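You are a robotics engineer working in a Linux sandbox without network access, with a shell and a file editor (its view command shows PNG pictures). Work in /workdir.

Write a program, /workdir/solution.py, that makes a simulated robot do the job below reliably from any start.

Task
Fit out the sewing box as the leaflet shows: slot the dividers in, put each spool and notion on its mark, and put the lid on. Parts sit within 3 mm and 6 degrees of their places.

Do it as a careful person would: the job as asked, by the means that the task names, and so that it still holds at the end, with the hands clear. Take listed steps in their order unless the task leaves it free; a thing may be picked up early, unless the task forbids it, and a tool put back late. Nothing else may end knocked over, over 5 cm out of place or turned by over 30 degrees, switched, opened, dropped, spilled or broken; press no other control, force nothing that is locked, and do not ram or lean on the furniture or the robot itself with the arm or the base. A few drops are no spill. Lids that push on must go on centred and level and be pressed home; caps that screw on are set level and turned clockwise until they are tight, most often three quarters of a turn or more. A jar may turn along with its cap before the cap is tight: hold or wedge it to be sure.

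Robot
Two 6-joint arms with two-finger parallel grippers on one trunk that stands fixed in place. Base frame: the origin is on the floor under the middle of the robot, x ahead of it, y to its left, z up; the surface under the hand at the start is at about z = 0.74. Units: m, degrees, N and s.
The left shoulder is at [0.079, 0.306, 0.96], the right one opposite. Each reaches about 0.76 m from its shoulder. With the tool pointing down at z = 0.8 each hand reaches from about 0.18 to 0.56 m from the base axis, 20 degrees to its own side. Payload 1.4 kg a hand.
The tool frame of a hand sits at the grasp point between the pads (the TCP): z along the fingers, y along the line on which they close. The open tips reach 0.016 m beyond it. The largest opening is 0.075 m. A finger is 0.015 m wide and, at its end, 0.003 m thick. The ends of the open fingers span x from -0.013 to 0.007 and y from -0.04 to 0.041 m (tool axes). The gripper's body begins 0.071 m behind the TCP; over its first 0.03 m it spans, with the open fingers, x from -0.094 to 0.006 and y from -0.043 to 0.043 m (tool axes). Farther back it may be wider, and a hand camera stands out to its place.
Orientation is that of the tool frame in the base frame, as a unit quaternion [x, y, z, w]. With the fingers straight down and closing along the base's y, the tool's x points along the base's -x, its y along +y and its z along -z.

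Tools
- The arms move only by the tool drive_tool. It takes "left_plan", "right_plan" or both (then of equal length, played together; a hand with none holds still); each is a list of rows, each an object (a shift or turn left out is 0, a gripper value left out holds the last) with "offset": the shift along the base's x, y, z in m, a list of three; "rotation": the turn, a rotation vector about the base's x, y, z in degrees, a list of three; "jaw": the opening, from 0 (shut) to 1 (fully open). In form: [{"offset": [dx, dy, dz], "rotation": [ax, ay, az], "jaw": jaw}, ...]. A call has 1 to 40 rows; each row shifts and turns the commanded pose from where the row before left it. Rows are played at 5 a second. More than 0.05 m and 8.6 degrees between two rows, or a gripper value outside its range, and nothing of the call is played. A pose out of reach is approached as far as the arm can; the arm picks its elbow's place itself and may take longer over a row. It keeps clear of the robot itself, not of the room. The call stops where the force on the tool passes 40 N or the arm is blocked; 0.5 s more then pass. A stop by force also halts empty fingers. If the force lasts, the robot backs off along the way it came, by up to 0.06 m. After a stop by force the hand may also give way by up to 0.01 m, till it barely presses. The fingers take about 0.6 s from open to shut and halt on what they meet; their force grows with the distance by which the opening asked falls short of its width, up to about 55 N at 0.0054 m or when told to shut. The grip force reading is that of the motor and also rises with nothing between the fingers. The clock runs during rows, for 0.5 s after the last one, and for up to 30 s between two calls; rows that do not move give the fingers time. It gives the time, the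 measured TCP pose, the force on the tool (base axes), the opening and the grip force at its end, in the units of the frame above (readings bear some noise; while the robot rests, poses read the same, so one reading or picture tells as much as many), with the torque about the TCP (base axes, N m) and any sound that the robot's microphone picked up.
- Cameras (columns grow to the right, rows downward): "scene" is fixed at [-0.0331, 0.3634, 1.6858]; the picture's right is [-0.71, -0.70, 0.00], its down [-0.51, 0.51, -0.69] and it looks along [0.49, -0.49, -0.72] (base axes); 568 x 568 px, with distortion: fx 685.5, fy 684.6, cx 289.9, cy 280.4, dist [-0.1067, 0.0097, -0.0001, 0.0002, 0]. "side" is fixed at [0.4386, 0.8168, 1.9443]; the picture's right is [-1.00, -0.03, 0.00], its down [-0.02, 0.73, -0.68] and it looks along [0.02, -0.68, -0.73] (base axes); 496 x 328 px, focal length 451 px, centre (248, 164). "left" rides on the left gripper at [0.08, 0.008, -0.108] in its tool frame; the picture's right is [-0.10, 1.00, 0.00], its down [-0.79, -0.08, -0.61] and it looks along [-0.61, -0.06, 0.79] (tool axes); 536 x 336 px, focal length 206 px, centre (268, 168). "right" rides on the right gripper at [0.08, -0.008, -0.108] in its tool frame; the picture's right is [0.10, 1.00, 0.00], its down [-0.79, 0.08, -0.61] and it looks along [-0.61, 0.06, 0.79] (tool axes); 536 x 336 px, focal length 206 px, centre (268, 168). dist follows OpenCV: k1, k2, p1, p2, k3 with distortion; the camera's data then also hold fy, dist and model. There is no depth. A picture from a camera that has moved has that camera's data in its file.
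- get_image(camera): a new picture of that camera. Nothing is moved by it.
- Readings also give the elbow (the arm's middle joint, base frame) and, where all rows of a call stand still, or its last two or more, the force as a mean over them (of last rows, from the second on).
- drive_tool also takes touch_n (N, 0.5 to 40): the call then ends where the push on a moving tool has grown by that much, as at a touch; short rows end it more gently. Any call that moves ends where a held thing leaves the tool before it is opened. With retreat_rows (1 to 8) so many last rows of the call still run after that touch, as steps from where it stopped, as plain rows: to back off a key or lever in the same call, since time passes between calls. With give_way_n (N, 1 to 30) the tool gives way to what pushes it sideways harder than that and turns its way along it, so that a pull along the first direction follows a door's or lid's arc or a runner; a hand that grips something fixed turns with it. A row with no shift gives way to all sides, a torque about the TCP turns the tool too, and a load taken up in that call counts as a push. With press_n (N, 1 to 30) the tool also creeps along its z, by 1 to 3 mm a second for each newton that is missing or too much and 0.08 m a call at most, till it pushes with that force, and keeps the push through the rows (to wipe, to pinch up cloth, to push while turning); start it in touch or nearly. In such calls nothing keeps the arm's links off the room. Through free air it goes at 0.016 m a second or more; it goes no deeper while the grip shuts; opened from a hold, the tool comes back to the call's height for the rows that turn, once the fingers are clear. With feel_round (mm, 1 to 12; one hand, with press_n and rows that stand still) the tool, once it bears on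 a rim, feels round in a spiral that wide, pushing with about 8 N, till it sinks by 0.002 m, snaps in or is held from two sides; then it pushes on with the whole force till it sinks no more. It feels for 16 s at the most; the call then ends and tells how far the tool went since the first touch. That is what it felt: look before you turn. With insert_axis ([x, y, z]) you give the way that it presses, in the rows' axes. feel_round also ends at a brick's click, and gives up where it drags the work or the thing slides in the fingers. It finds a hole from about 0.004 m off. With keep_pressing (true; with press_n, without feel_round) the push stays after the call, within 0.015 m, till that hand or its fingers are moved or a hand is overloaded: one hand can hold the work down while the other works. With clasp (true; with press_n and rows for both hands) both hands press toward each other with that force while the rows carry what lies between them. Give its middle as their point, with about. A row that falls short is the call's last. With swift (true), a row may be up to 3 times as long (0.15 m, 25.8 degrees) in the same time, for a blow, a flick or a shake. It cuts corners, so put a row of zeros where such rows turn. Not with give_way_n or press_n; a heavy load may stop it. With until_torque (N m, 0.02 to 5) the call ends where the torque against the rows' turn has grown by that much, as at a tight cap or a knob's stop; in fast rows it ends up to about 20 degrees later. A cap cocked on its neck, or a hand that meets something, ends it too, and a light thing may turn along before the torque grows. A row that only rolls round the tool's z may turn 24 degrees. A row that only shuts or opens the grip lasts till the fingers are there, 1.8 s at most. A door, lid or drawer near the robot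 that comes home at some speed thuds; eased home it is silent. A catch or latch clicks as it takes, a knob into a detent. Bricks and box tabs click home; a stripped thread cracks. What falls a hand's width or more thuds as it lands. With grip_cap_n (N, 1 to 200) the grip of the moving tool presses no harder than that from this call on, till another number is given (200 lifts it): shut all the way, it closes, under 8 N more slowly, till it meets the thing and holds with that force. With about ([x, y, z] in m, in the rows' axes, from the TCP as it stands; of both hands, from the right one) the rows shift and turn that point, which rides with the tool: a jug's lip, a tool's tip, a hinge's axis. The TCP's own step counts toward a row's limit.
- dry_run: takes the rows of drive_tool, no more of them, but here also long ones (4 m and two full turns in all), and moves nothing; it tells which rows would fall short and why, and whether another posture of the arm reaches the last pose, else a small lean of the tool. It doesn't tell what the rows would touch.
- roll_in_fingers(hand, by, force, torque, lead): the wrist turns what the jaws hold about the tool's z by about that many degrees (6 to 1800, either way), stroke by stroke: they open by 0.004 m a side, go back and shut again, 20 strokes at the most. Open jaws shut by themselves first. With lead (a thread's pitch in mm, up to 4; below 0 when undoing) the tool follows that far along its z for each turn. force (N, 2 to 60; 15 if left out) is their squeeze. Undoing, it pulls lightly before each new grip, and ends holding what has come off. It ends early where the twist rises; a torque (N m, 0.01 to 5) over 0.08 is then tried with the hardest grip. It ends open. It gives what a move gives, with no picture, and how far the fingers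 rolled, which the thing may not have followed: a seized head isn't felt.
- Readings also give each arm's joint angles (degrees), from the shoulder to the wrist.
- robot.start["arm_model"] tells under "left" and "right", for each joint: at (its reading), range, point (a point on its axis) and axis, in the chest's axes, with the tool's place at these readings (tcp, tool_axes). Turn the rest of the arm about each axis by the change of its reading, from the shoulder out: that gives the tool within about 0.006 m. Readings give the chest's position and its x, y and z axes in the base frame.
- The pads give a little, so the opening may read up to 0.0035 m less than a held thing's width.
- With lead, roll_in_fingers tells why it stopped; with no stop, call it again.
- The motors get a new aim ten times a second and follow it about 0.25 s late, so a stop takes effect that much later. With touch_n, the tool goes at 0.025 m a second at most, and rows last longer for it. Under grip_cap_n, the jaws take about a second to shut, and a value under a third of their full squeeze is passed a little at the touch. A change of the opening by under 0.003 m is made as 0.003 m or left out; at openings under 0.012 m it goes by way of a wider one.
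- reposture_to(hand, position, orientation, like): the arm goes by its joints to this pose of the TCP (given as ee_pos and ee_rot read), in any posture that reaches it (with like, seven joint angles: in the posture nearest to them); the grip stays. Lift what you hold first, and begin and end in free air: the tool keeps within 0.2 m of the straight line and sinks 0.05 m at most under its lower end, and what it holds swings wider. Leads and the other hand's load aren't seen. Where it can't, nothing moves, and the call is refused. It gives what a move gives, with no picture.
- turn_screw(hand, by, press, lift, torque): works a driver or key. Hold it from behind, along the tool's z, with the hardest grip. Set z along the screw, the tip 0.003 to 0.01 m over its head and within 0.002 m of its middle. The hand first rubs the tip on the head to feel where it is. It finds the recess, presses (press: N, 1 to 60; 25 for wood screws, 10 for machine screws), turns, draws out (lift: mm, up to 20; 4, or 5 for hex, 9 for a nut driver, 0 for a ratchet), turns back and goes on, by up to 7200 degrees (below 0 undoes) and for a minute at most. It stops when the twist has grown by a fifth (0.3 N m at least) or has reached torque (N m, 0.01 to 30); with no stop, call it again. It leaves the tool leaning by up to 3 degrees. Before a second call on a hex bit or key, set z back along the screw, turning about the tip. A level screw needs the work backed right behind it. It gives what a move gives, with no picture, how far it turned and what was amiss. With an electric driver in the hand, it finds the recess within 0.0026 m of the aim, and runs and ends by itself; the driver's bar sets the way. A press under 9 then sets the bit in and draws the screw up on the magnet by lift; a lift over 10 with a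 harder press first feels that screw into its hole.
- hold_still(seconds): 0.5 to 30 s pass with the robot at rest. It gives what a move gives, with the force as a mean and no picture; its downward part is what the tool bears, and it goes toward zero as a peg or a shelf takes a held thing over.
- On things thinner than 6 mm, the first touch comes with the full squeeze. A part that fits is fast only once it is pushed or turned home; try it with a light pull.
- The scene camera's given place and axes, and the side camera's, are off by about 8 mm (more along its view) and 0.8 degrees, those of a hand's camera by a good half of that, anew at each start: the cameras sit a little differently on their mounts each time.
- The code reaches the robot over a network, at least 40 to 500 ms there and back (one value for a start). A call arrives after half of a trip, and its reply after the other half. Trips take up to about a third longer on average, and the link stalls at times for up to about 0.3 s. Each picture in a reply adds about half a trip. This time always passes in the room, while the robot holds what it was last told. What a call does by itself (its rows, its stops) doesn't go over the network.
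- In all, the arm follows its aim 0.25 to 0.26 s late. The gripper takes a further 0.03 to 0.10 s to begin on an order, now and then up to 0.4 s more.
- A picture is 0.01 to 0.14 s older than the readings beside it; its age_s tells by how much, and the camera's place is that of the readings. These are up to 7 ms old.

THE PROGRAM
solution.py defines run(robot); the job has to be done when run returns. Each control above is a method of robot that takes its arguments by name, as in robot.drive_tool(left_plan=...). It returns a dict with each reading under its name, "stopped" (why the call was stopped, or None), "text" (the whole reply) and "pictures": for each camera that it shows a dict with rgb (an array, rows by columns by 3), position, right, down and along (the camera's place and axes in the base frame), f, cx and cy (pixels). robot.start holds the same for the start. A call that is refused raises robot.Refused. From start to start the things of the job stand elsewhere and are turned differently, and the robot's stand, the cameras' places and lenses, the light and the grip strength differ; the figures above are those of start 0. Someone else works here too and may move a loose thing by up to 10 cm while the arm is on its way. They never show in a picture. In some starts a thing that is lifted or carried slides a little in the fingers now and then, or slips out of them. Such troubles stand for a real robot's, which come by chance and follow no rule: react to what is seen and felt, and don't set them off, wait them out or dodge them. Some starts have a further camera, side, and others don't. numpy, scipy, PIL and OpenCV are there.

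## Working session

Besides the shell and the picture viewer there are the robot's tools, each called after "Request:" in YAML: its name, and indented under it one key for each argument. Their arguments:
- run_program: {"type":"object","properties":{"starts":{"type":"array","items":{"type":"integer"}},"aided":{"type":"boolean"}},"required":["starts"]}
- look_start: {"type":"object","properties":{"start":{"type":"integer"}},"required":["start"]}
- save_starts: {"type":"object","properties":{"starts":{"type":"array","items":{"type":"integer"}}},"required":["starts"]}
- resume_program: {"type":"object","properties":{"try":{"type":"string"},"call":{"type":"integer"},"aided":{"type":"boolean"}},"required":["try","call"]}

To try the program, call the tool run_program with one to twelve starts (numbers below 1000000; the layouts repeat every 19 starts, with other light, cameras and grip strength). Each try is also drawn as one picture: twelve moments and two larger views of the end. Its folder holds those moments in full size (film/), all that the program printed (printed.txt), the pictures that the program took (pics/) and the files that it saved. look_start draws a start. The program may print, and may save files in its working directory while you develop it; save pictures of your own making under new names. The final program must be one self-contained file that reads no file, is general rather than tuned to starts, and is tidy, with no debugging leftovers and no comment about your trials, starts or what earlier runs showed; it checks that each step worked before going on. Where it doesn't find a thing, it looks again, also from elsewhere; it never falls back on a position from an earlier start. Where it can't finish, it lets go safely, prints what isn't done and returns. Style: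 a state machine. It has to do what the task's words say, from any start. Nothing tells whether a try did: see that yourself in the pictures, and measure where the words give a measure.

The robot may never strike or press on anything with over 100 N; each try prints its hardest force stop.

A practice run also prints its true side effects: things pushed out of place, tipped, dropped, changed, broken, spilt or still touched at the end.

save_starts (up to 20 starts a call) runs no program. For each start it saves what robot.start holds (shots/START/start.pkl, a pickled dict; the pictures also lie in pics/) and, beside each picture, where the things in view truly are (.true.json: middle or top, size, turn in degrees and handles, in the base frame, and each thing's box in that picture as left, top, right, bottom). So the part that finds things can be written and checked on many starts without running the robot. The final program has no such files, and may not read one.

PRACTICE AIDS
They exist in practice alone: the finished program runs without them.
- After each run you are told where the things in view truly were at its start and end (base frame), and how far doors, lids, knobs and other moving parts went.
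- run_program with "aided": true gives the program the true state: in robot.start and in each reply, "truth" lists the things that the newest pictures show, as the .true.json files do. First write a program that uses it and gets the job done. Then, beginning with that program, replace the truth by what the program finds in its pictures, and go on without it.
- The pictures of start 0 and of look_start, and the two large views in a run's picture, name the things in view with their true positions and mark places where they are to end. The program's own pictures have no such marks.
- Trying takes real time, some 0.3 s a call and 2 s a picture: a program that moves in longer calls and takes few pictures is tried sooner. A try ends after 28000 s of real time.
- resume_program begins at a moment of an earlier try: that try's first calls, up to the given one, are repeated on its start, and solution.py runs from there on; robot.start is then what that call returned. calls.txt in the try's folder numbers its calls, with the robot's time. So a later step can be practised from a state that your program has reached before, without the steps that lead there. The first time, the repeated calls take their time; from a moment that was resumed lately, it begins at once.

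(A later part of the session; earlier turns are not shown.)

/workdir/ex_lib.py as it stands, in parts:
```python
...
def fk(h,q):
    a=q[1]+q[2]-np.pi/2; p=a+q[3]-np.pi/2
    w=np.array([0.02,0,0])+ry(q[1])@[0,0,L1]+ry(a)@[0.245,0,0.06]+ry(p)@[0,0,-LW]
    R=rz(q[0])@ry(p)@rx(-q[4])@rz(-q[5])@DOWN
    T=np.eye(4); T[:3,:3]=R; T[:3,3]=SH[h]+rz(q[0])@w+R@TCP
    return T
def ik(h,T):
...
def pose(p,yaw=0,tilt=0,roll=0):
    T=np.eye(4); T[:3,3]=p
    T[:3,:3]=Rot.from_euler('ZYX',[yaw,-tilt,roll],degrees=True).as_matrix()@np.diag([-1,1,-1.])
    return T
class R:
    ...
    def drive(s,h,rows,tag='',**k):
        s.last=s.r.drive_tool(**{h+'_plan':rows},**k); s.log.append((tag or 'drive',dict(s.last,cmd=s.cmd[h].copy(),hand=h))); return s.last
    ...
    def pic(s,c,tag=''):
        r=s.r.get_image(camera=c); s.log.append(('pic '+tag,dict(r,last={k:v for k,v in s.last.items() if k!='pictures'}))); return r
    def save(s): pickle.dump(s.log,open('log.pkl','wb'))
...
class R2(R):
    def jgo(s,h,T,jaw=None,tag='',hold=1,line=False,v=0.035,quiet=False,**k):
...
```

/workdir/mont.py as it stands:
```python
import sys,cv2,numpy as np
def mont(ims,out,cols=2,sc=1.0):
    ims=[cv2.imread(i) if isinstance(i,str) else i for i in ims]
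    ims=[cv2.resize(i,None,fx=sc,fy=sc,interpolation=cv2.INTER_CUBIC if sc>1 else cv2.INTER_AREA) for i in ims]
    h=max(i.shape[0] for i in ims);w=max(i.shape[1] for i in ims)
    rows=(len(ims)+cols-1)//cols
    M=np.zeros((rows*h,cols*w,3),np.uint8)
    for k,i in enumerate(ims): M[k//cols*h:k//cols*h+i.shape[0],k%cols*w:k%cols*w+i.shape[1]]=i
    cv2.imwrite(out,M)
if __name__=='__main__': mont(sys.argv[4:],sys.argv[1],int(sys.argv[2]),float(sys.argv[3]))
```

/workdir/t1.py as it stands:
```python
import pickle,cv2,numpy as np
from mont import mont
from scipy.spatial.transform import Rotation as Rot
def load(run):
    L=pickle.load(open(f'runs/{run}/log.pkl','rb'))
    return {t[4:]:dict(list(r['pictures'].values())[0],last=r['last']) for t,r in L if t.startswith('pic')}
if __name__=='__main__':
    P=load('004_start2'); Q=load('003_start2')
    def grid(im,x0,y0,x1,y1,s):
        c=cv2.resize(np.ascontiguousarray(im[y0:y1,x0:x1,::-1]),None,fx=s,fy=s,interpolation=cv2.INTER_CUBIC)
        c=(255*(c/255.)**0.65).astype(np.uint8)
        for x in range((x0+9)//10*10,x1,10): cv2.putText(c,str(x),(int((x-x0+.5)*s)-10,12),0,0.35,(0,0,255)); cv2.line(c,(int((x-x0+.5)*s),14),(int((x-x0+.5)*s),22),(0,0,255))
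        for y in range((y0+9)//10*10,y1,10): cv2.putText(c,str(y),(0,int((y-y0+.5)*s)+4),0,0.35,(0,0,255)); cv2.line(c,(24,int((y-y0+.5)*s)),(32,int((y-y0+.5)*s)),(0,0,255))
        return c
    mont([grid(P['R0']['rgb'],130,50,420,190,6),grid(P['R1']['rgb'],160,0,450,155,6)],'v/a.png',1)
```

View /workdir/v/a.png

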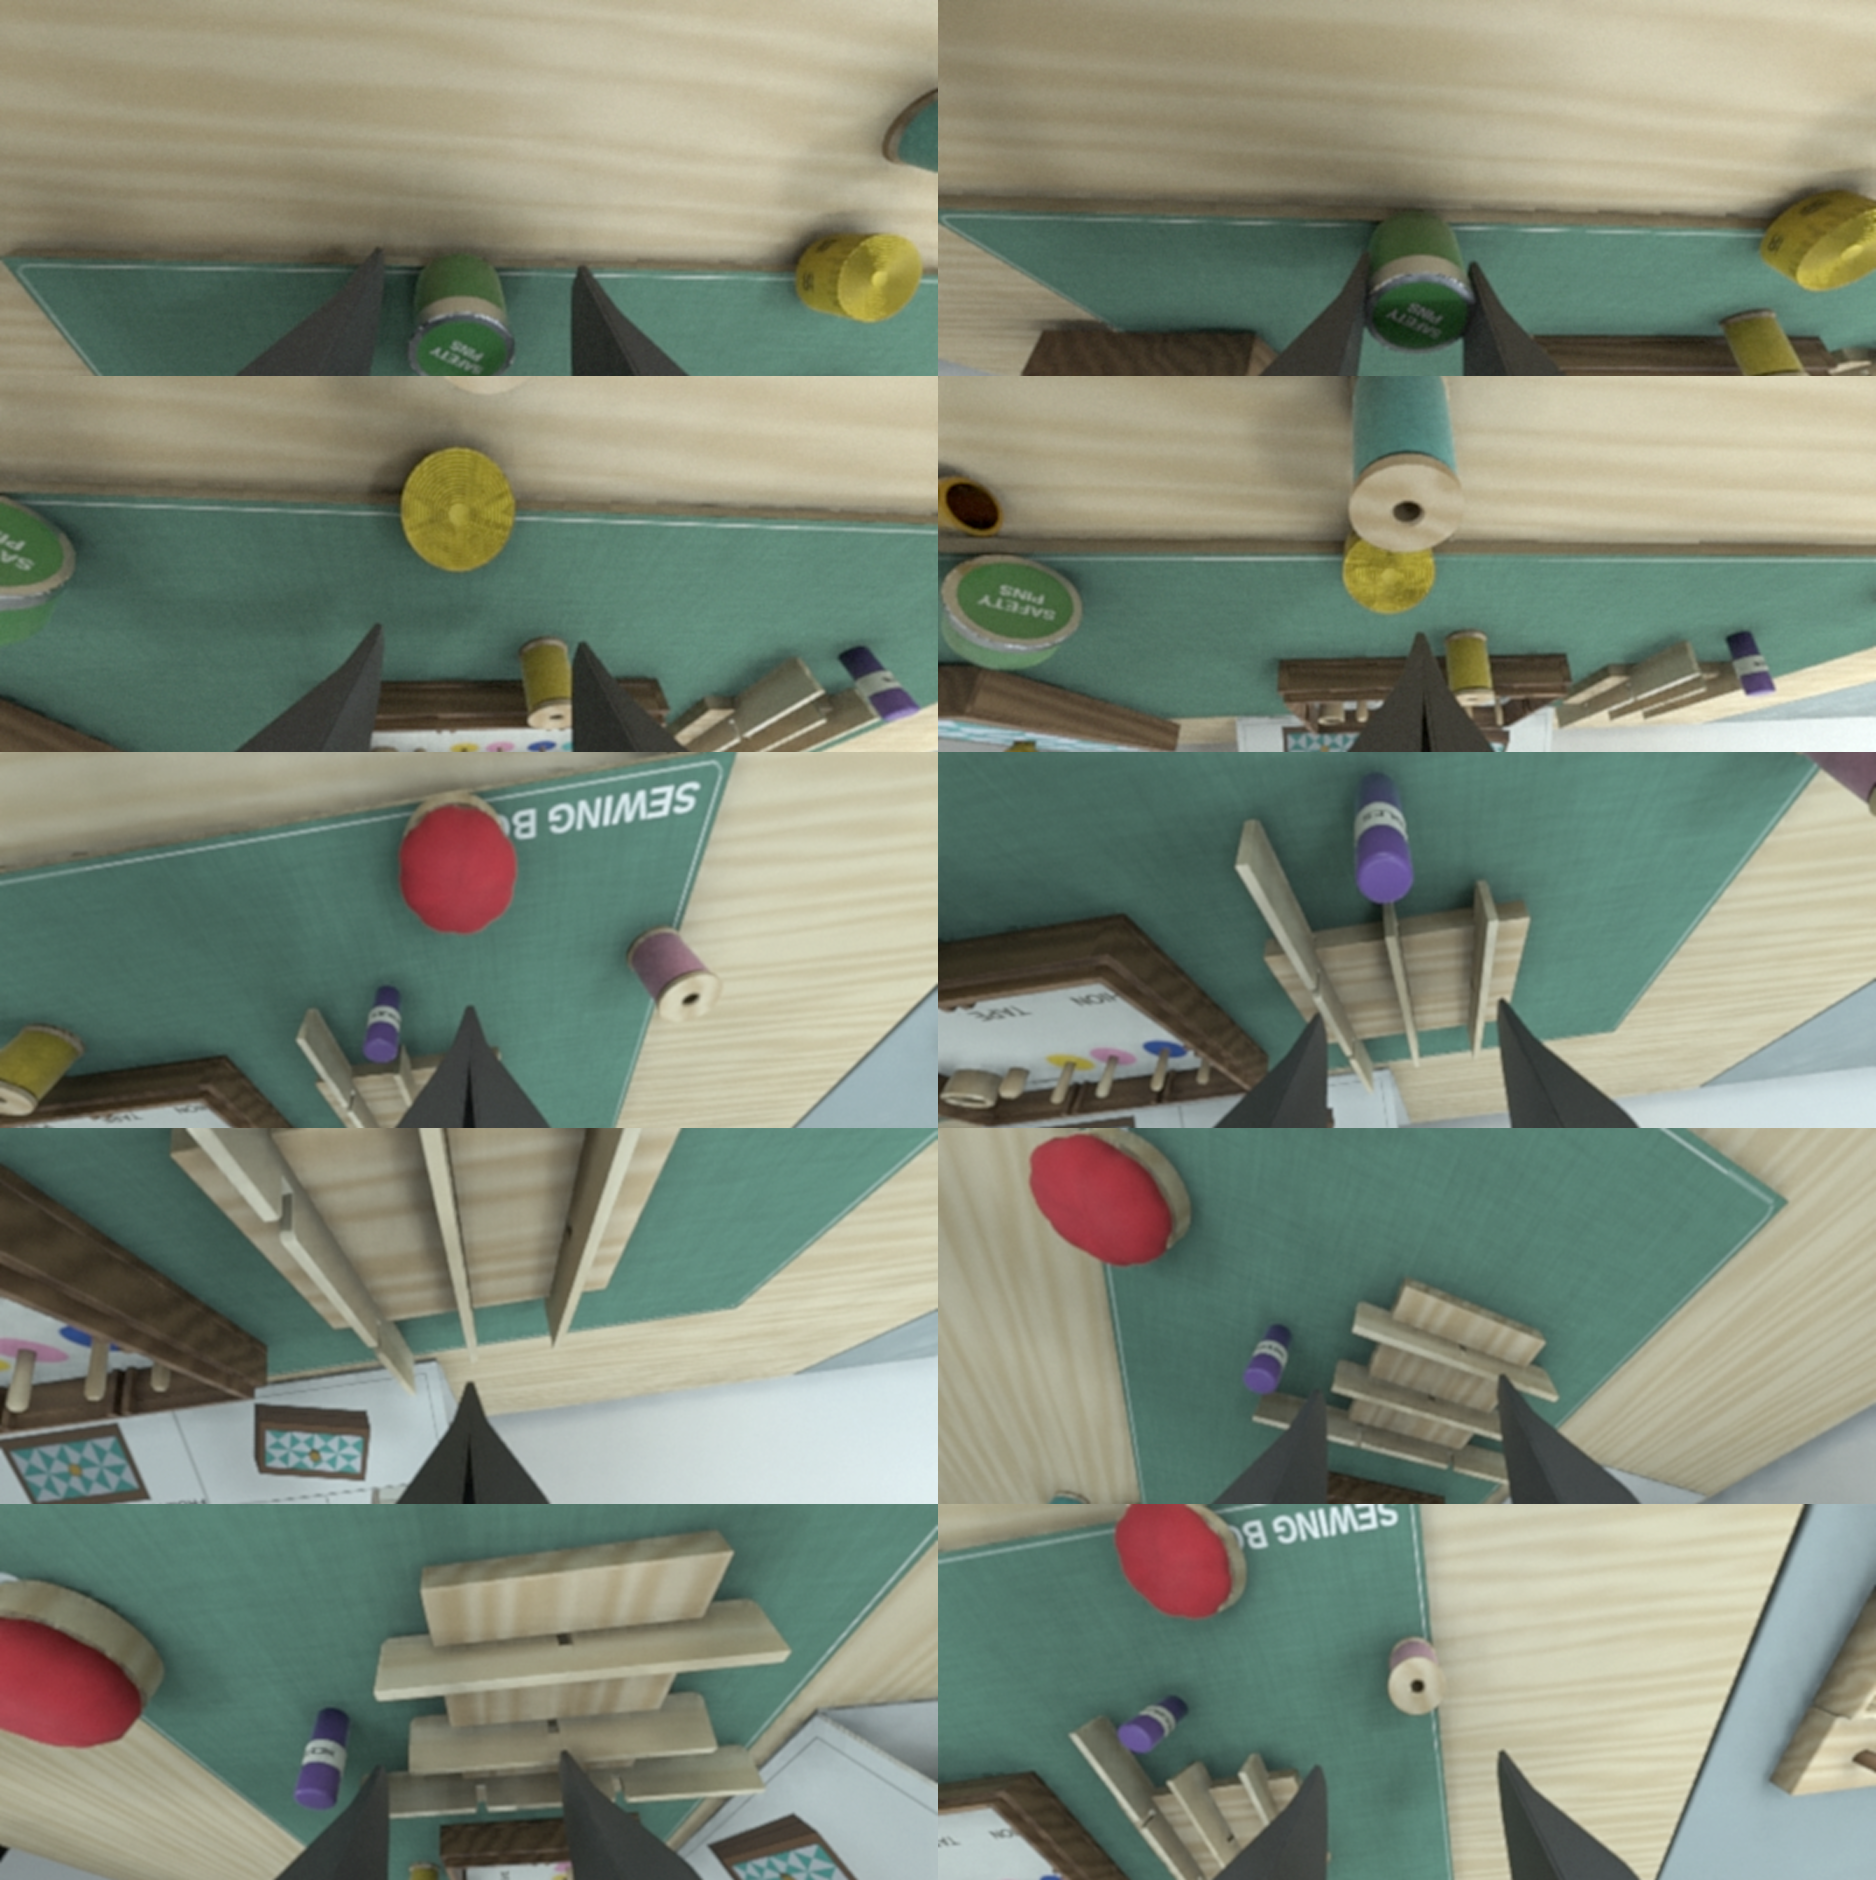

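```bash
cd /workdir; cat ex_lib.py > solution.py; cat >> solution.py <<'E'
def run(robot):
    r=R2(robot); h='right'
    T=pose([0.33,-0.02,0.86],70,10); r.jgo(h,T,hold=6); q=ik(h,T)
    t0=time.time()
    seq=np.r_[np.arange(1,13),np.arange(11,-13,-1),np.arange(-11,1)]*0.15
    for i,a in enumerate(seq):
        r.jgo(h,fk(h,q+np.radians(a)*np.array([1,-1,-1,-1,1,1])),hold=1,quiet=True,tag='tri')
    print('per call',(time.time()-t0)/len(seq))
    for i in range(4): r.drive(h,[{'offset':[0,0,0]}]*5,'rest')
    r.jgo('left',pose([0.36,0.2,0.90],-90,35),hold=3,jaw=1)
    for i,(p,yaw,tilt,jaw) in enumerate([([0.40,0.03,0.87],0,0,1),([0.40,0.03,0.87],0,0,0),([0.38,0.03,0.87],90,0,1),([0.38,0.03,0.87],90,0,0),([0.38,0.02,0.87],45,0,.5),([0.37,0.03,0.87],-50,0,1)]):
        r.jgo(h,pose(p,yaw,tilt),jaw=jaw,hold=6); r.pic('left','g%d'%i); r.pic('right','own%d'%i)
    r.pic('scene','s'); r.pic('side','d')
    r.jgo('left',pose([0.25,0.3,0.92],0,-20),hold=3); r.pic('left','edge')
    r.save()
E
```

```text
(no output)
```

Request:
run_program:
  starts: [7]

```text
start 7: the program ran to its end; ended at 126 s after 76 calls; force stops 0; side effects: none; picture: runs/006_start7/film.png
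truly, at the start (base frame, m): sewing box middle [0.638, -0.128, 0.766], turned -90.0 degrees; long divider middle [0.638, 0.06, 0.766], turned 0.0 degrees; short divider middle [0.638, 0.102, 0.766], turned 0.0 degrees; short divider middle [0.638, 0.144, 0.766], turned 0.0 degrees; teal wooden spool middle [0.527, -0.214, 0.77], turned -69.0 degrees; blue wooden spool middle [0.449, 0.145, 0.77], turned 106.0 degrees; pink wooden spool middle [0.352, -0.035, 0.762], turned -82.0 degrees; yellow wooden spool middle [0.477, 0.039, 0.77], turned -47.0 degrees; brass thimble middle [0.413, -0.029, 0.752], turned -97.0 degrees; needle case middle [0.409, -0.243, 0.763], turned 156.0 degrees; red pincushion middle [0.531, 0.27, 0.769], turned 117.0 degrees; rolled measuring tape middle [0.348, -0.158, 0.749], turned 62.0 degrees; safety pin tin middle [0.427, -0.111, 0.766], turned 120.0 degrees; sewing box lid middle [0.647, -0.467, 0.776], turned 166.0 degrees; green project board middle [0.598, -0.128, 0.744], turned -90.0 degrees; caddy middle [0.51, 0.656, 0.771], turned -90.0 degrees
truly, at the end (base frame, m): sewing box middle [0.638, -0.128, 0.766], turned -90.0 degrees; long divider middle [0.638, 0.06, 0.766], turned 0.0 degrees; short divider middle [0.638, 0.102, 0.766], turned 0.0 degrees; short divider middle [0.638, 0.144, 0.766], turned 0.0 degrees; teal wooden spool middle [0.527, -0.214, 0.77], turned -69.0 degrees; blue wooden spool middle [0.449, 0.145, 0.77], turned 106.0 degrees; pink wooden spool middle [0.352, -0.035, 0.762], turned -82.0 degrees; yellow wooden spool middle [0.477, 0.039, 0.77], turned -47.0 degrees; brass thimble middle [0.413, -0.029, 0.752], turned -97.0 degrees; needle case middle [0.409, -0.243, 0.763], turned 156.0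 degrees; red pincushion middle [0.531, 0.27, 0.769], turned 117.0 degrees; rolled measuring tape middle [0.348, -0.158, 0.749], turned 62.0 degrees; safety pin tin middle [0.427, -0.111, 0.766], turned 120.0 degrees; sewing box lid middle [0.647, -0.467, 0.776], turned 166.0 degrees; divider holder middle [0.638, 0.102, 0.754], turned -90.0 degrees; green project board middle [0.598, -0.128, 0.744], turned -90.0 degrees
 right cmd [ 0.33 -0.02  0.86] err [ 1.  -0.6  1.3] dq [-0.09 -0.04 -0.24  0.26  0.25  0.25] F [-0.6, -0.9, -0.5] w 0.0749  
per call 0.7896024038394293
 left cmd [0.36 0.2  0.9 ] err [0.1 1.1 1.7] dq [ 0.06 -0.17 -0.28  0.37 -0.3  -0.46] F [-0.2, -0.2, -0.3] w 0.0749  
 right cmd [0.4  0.03 0.87] err [-0.9  1.  -0.3] dq [ 0.17  1.28 -2.36  1.49 -0.05 -0.29] F [2.5, 0.7, 0.3] w 0.0749  
 right cmd [0.4  0.03 0.87] err [-1.7 -0.7 -1.7] dq [ 0.06 -0.52  1.43 -0.67 -0.06 -0.17] F [-2.6, -1.7, -0.7] w 0.0  
 right cmd [0.38 0.03 0.87] err [ 0.8 -0.8 -3. ] dq [-0.16  0.59 -0.39  0.14 -0.03  0.16] F [0.5, 0.2, -0.6] w 0.0749  
 right cmd [0.38 0.03 0.87] err [ 0.4 -0.8 -0.4] dq [-0.11  0.08 -0.05  0.08 -0.01  0.05] F [0.2, 0.0, -0.4] w 0.0  
 right cmd [0.38 0.02 0.87] err [-0.6  1.1  0.9] dq [ 0.15 -0.3   0.31 -0.27 -0.02 -0.03] F [0.1, -0.7, 0.8] w 0.038  
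 right cmd [0.37 0.03 0.87] err [-1.1  0.5 -0.4] dq [ 0.17  0.15 -0.19  0.25  0.09 -0.03] F [0.2, -0.3, 0.0] w 0.0749  
 left cmd [0.25 0.3  0.92] err [-0.4 -0.4 -0.3] dq [ 0.04 -0.13  0.19 -0.14  0.21  0.08] F [0.4, -0.3, 0.1] w 0.0749
```

```bash
cd /workdir; cat > t8.py <<'E'
import pickle,glob
from ak import *
from t1 import load
from mont import mont
np.set_printoptions(precision=2,suppress=True,linewidth=170)
run=sorted(glob.glob('runs/*start7'))[-1][5:]; print(run)
L=pickle.load(open(f'runs/{run}/log.pkl','rb')); h='right'; q0=None
for t,r in L:
    if t in('tri','rest'):
        T=np.eye(4); T[:3,3]=r[h+'_ee_pos']; T[:3,:3]=Rot.from_quat(r[h+'_ee_rot']).as_matrix(); q=ik(h,T); qc=ik(h,r['cmd'])
        if q0 is None: q0=qc
        s=np.array([1,-1,-1,-1,1,1]); print('%.2f'%np.degrees(qc-q0)[0],np.degrees(q-q0)*s,np.degrees(qc-q)*s,r['right_force'])
P=load(run); mont([(255*(P[k]['rgb'][...,::-1]/255)**.6).astype(np.uint8) for k in ['g0','g1','g2','g3','g4','g5','edge']]+[P['s']['rgb'][100:436,:536,::-1]],'v/a.png',2,1.4)
E
python3 t8.py
```

```text
006_start7
0.00 [-0.11 -0.12 -0.1   0.27  0.08 -0.08] [ 0.11  0.12  0.1  -0.27 -0.08  0.08] [-0.1, -1.2, 0.4]
0.15 [-0.04 -0.14  0.41 -0.22  0.09 -0.01] [ 0.19  0.29 -0.26  0.37  0.06  0.16] [0.0, 0.5, -0.9]
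0.30 [ 0.05 -0.04  0.24  0.21  0.07  0.1 ] [0.25 0.34 0.06 0.09 0.23 0.2 ] [-0.7, 0.1, -1.0]
0.45 [0.32 0.38 0.24 0.61 0.28 0.3 ] [ 0.13  0.07  0.21 -0.16  0.17  0.15] [-1.3, -2.0, 0.0]
0.60 [0.47 0.54 0.51 0.57 0.63 0.43] [ 0.13  0.06  0.09  0.03 -0.03  0.17] [1.0, 0.2, 0.2]
0.75 [0.48 0.69 0.44 0.77 0.47 0.47] [ 0.27  0.06  0.31 -0.02  0.28  0.28] [0.1, 0.7, 0.0]
0.90 [0.54 0.65 0.76 0.72 0.52 0.46] [0.36 0.25 0.14 0.18 0.38 0.44] [1.2, 0.0, -1.1]
1.05 [0.79 0.9  0.75 1.05 0.7  0.71] [0.26 0.15 0.3  0.   0.35 0.34] [0.2, 0.0, 0.1]
1.20 [1.07 1.27 0.77 1.46 0.91 0.76] [ 0.13 -0.07  0.43 -0.26  0.29  0.44] [0.3, 0.3, -1.0]
1.35 [1.26 1.31 1.03 1.35 1.28 1.32] [ 0.09  0.04  0.32 -0.    0.07  0.03] [-0.2, 0.1, 0.1]
1.50 [1.26 1.25 1.31 1.37 1.22 1.34] [0.24 0.25 0.19 0.13 0.28 0.16] [-0.2, -0.3, 0.0]
1.65 [1.53 1.58 1.17 1.98 1.47 1.53] [ 0.12  0.07  0.48 -0.33  0.18  0.12] [0.1, 0.2, 0.5]
1.50 [1.46 1.44 1.33 1.71 1.51 1.45] [ 0.04  0.06  0.17 -0.21 -0.01  0.05] [-0.6, 0.8, 0.1]
1.35 [1.57 1.63 0.87 1.53 1.41 1.47] [-0.22 -0.28  0.48 -0.18 -0.06 -0.12] [-0.5, -0.8, 0.6]
1.20 [1.28 1.61 0.87 1.47 1.22 1.3 ] [-0.08 -0.41  0.33 -0.27 -0.02 -0.1 ] [0.0, 0.5, 0.9]
1.05 [1.29 1.49 0.84 1.13 1.22 1.27] [-0.24 -0.44  0.21 -0.08 -0.17 -0.22] [-0.3, 0.6, -0.4]
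0.90 [1.03 1.17 0.8  0.83 0.9  1.03] [-0.13 -0.27  0.1   0.07  0.   -0.13] [-0.7, -0.6, 0.1]
0.75 [0.99 0.95 0.73 0.65 0.9  1.04] [-0.24 -0.2   0.02  0.1  -0.15 -0.29] [-1.9, -0.1, 0.1]
0.60 [0.72 0.91 0.55 0.69 0.58 0.89] [-0.12 -0.31  0.05 -0.09  0.02 -0.29] [0.6, 0.3, 0.8]
0.45 [0.69 0.7  0.48 0.46 0.69 0.8 ] [-0.24 -0.25 -0.03 -0.01 -0.24 -0.35] [-0.3, -0.4, -0.1]
0.30 [0.45 0.41 0.51 0.18 0.42 0.67] [-0.15 -0.11 -0.21  0.12 -0.12 -0.37] [-0.5, 0.0, -0.3]
0.15 [0.4  0.32 0.26 0.17 0.3  0.27] [-0.25 -0.17 -0.11 -0.02 -0.15 -0.12] [0.1, 0.9, 0.5]
0.00 [ 0.41  0.18 -0.07  0.16  0.31  0.17] [-0.41 -0.18  0.07 -0.16 -0.31 -0.17] [0.1, -0.3, -0.4]
-0.15 [ 0.02 -0.04 -0.11 -0.26 -0.02 -0.21] [-0.17 -0.11 -0.04  0.11 -0.13  0.06] [-0.5, -0.2, -0.8]
-0.30 [-0.16 -0.09 -0.41 -0.11 -0.19 -0.23] [-0.14 -0.21  0.11 -0.19 -0.11 -0.07] [-0.2, 0.3, 1.1]
-0.45 [-0.21 -0.27 -0.38 -0.53 -0.32 -0.37] [-0.24 -0.18 -0.07  0.08 -0.13 -0.08] [-0.5, -1.0, 0.0]
-0.60 [-0.42 -0.3  -0.5  -0.58 -0.62 -0.57] [-0.18 -0.3  -0.1  -0.02  0.02 -0.03] [-0.3, -0.4, -0.5]
-0.75 [-0.46 -0.55 -0.71 -0.73 -0.52 -0.64] [-0.29 -0.2  -0.04 -0.02 -0.23 -0.11] [-1.1, -0.3, 0.3]
-0.90 [-0.77 -0.57 -1.07 -0.68 -0.74 -0.95] [-0.13 -0.33  0.17 -0.22 -0.16  0.05] [0.5, 1.9, -0.3]
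-1.05 [-0.91 -0.91 -0.94 -1.14 -1.01 -1.2 ] [-0.14 -0.14 -0.11  0.09 -0.04  0.15] [-0.5, 0.2, -0.3]
-1.20 [-1.08 -0.86 -1.3  -0.92 -1.28 -1.35] [-0.12 -0.34  0.1  -0.28  0.08  0.15] [-0.3, 0.0, -0.7]
-1.35 [-1.17 -0.98 -1.38 -1.21 -1.14 -1.31] [-0.18 -0.37  0.03 -0.14 -0.21 -0.04] [0.1, 0.5, 0.5]
-1.50 [-1.52 -1.32 -1.48 -1.41 -1.64 -1.67] [ 0.02 -0.18 -0.02 -0.09  0.14  0.17] [-1.1, -0.5, -0.3]
-1.65 [-1.4  -1.37 -1.63 -1.5  -1.34 -1.58] [-0.25 -0.28 -0.02 -0.15 -0.31 -0.07] [0.1, -0.8, 0.9]
-1.80 [-1.7  -1.69 -1.68 -1.78 -1.71 -1.73] [-0.1  -0.11 -0.12 -0.02 -0.09 -0.07] [-2.2, -0.6, 0.0]
-1.95 [-1.69 -1.88 -1.81 -2.03 -1.81 -1.74] [-0.26 -0.07 -0.14  0.08 -0.14 -0.21] [-0.9, 0.3, -0.6]
-1.80 [-1.74 -2.08 -1.32 -2.2  -1.79 -1.78] [-0.06  0.28 -0.48  0.4  -0.01 -0.02] [1.3, -0.2, 0.5]
-1.65 [-1.73 -1.85 -1.69 -1.59 -1.82 -1.75] [ 0.08  0.2   0.04 -0.06  0.17  0.1 ] [-0.4, 1.2, -1.6]
-1.50 [-1.57 -1.8  -1.45 -1.44 -1.61 -1.58] [ 0.07  0.3  -0.05 -0.06  0.11  0.08] [1.5, 1.0, -0.1]
-1.35 [-1.5  -1.67 -1.19 -1.58 -1.56 -1.41] [ 0.15  0.32 -0.16  0.23  0.21  0.06] [0.4, 0.0, -1.0]
-1.20 [-1.31 -1.39 -1.32 -1.05 -1.42 -1.35] [ 0.11  0.19  0.12 -0.15  0.22  0.15] [0.9, 0.3, -0.6]
-1.05 [-1.18 -1.35 -0.86 -1.24 -1.12 -1.23] [ 0.13  0.3  -0.19  0.19  0.07  0.18] [1.1, 1.1, 0.7]
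-0.90 [-0.97 -1.28 -0.82 -1.14 -0.94 -1.01] [ 0.07  0.38 -0.08  0.24  0.04  0.11] [0.0, -0.3, -0.4]
-0.75 [-0.97 -1.29 -0.46 -1.12 -0.98 -1.  ] [ 0.22  0.54 -0.29  0.37  0.23  0.25] [0.1, 1.0, 0.3]
-0.60 [-0.77 -0.84 -0.81 -0.54 -0.83 -0.94] [ 0.17  0.24  0.21 -0.06  0.23  0.34] [1.0, -0.5, -0.1]
-0.45 [-0.6  -0.6  -0.57 -0.33 -0.68 -0.81] [ 0.15  0.15  0.12 -0.12  0.23  0.36] [0.2, -0.3, -0.4]
-0.30 [-0.51 -0.59 -0.26 -0.54 -0.65 -0.82] [ 0.21  0.29 -0.04  0.24  0.35  0.52] [-0.4, -0.2, -0.4]
-0.15 [-0.15 -0.49 -0.24 -0.21 -0.25 -0.06] [ 0.    0.34  0.09  0.06  0.1  -0.09] [0.6, 0.1, -0.1]
-0.15 [-0.15 -0.52 -0.18 -0.24 -0.25 -0.06] [ 0.    0.37  0.03  0.09  0.1  -0.09] [0.5, 0.3, -0.5]
-0.15 [-0.15 -0.51 -0.17 -0.26 -0.25 -0.06] [ 0.    0.36  0.02  0.11  0.1  -0.09] [0.5, -0.1, -0.1]
-0.15 [-0.16 -0.52 -0.15 -0.27 -0.25 -0.07] [ 0.01  0.37 -0.    0.12  0.1  -0.08] [0.4, 1.1, 0.0]
-0.15 [-0.15 -0.53 -0.11 -0.3  -0.25 -0.06] [ 0.    0.38 -0.04  0.15  0.1  -0.09] [-0.3, 0.2, -0.1]
```

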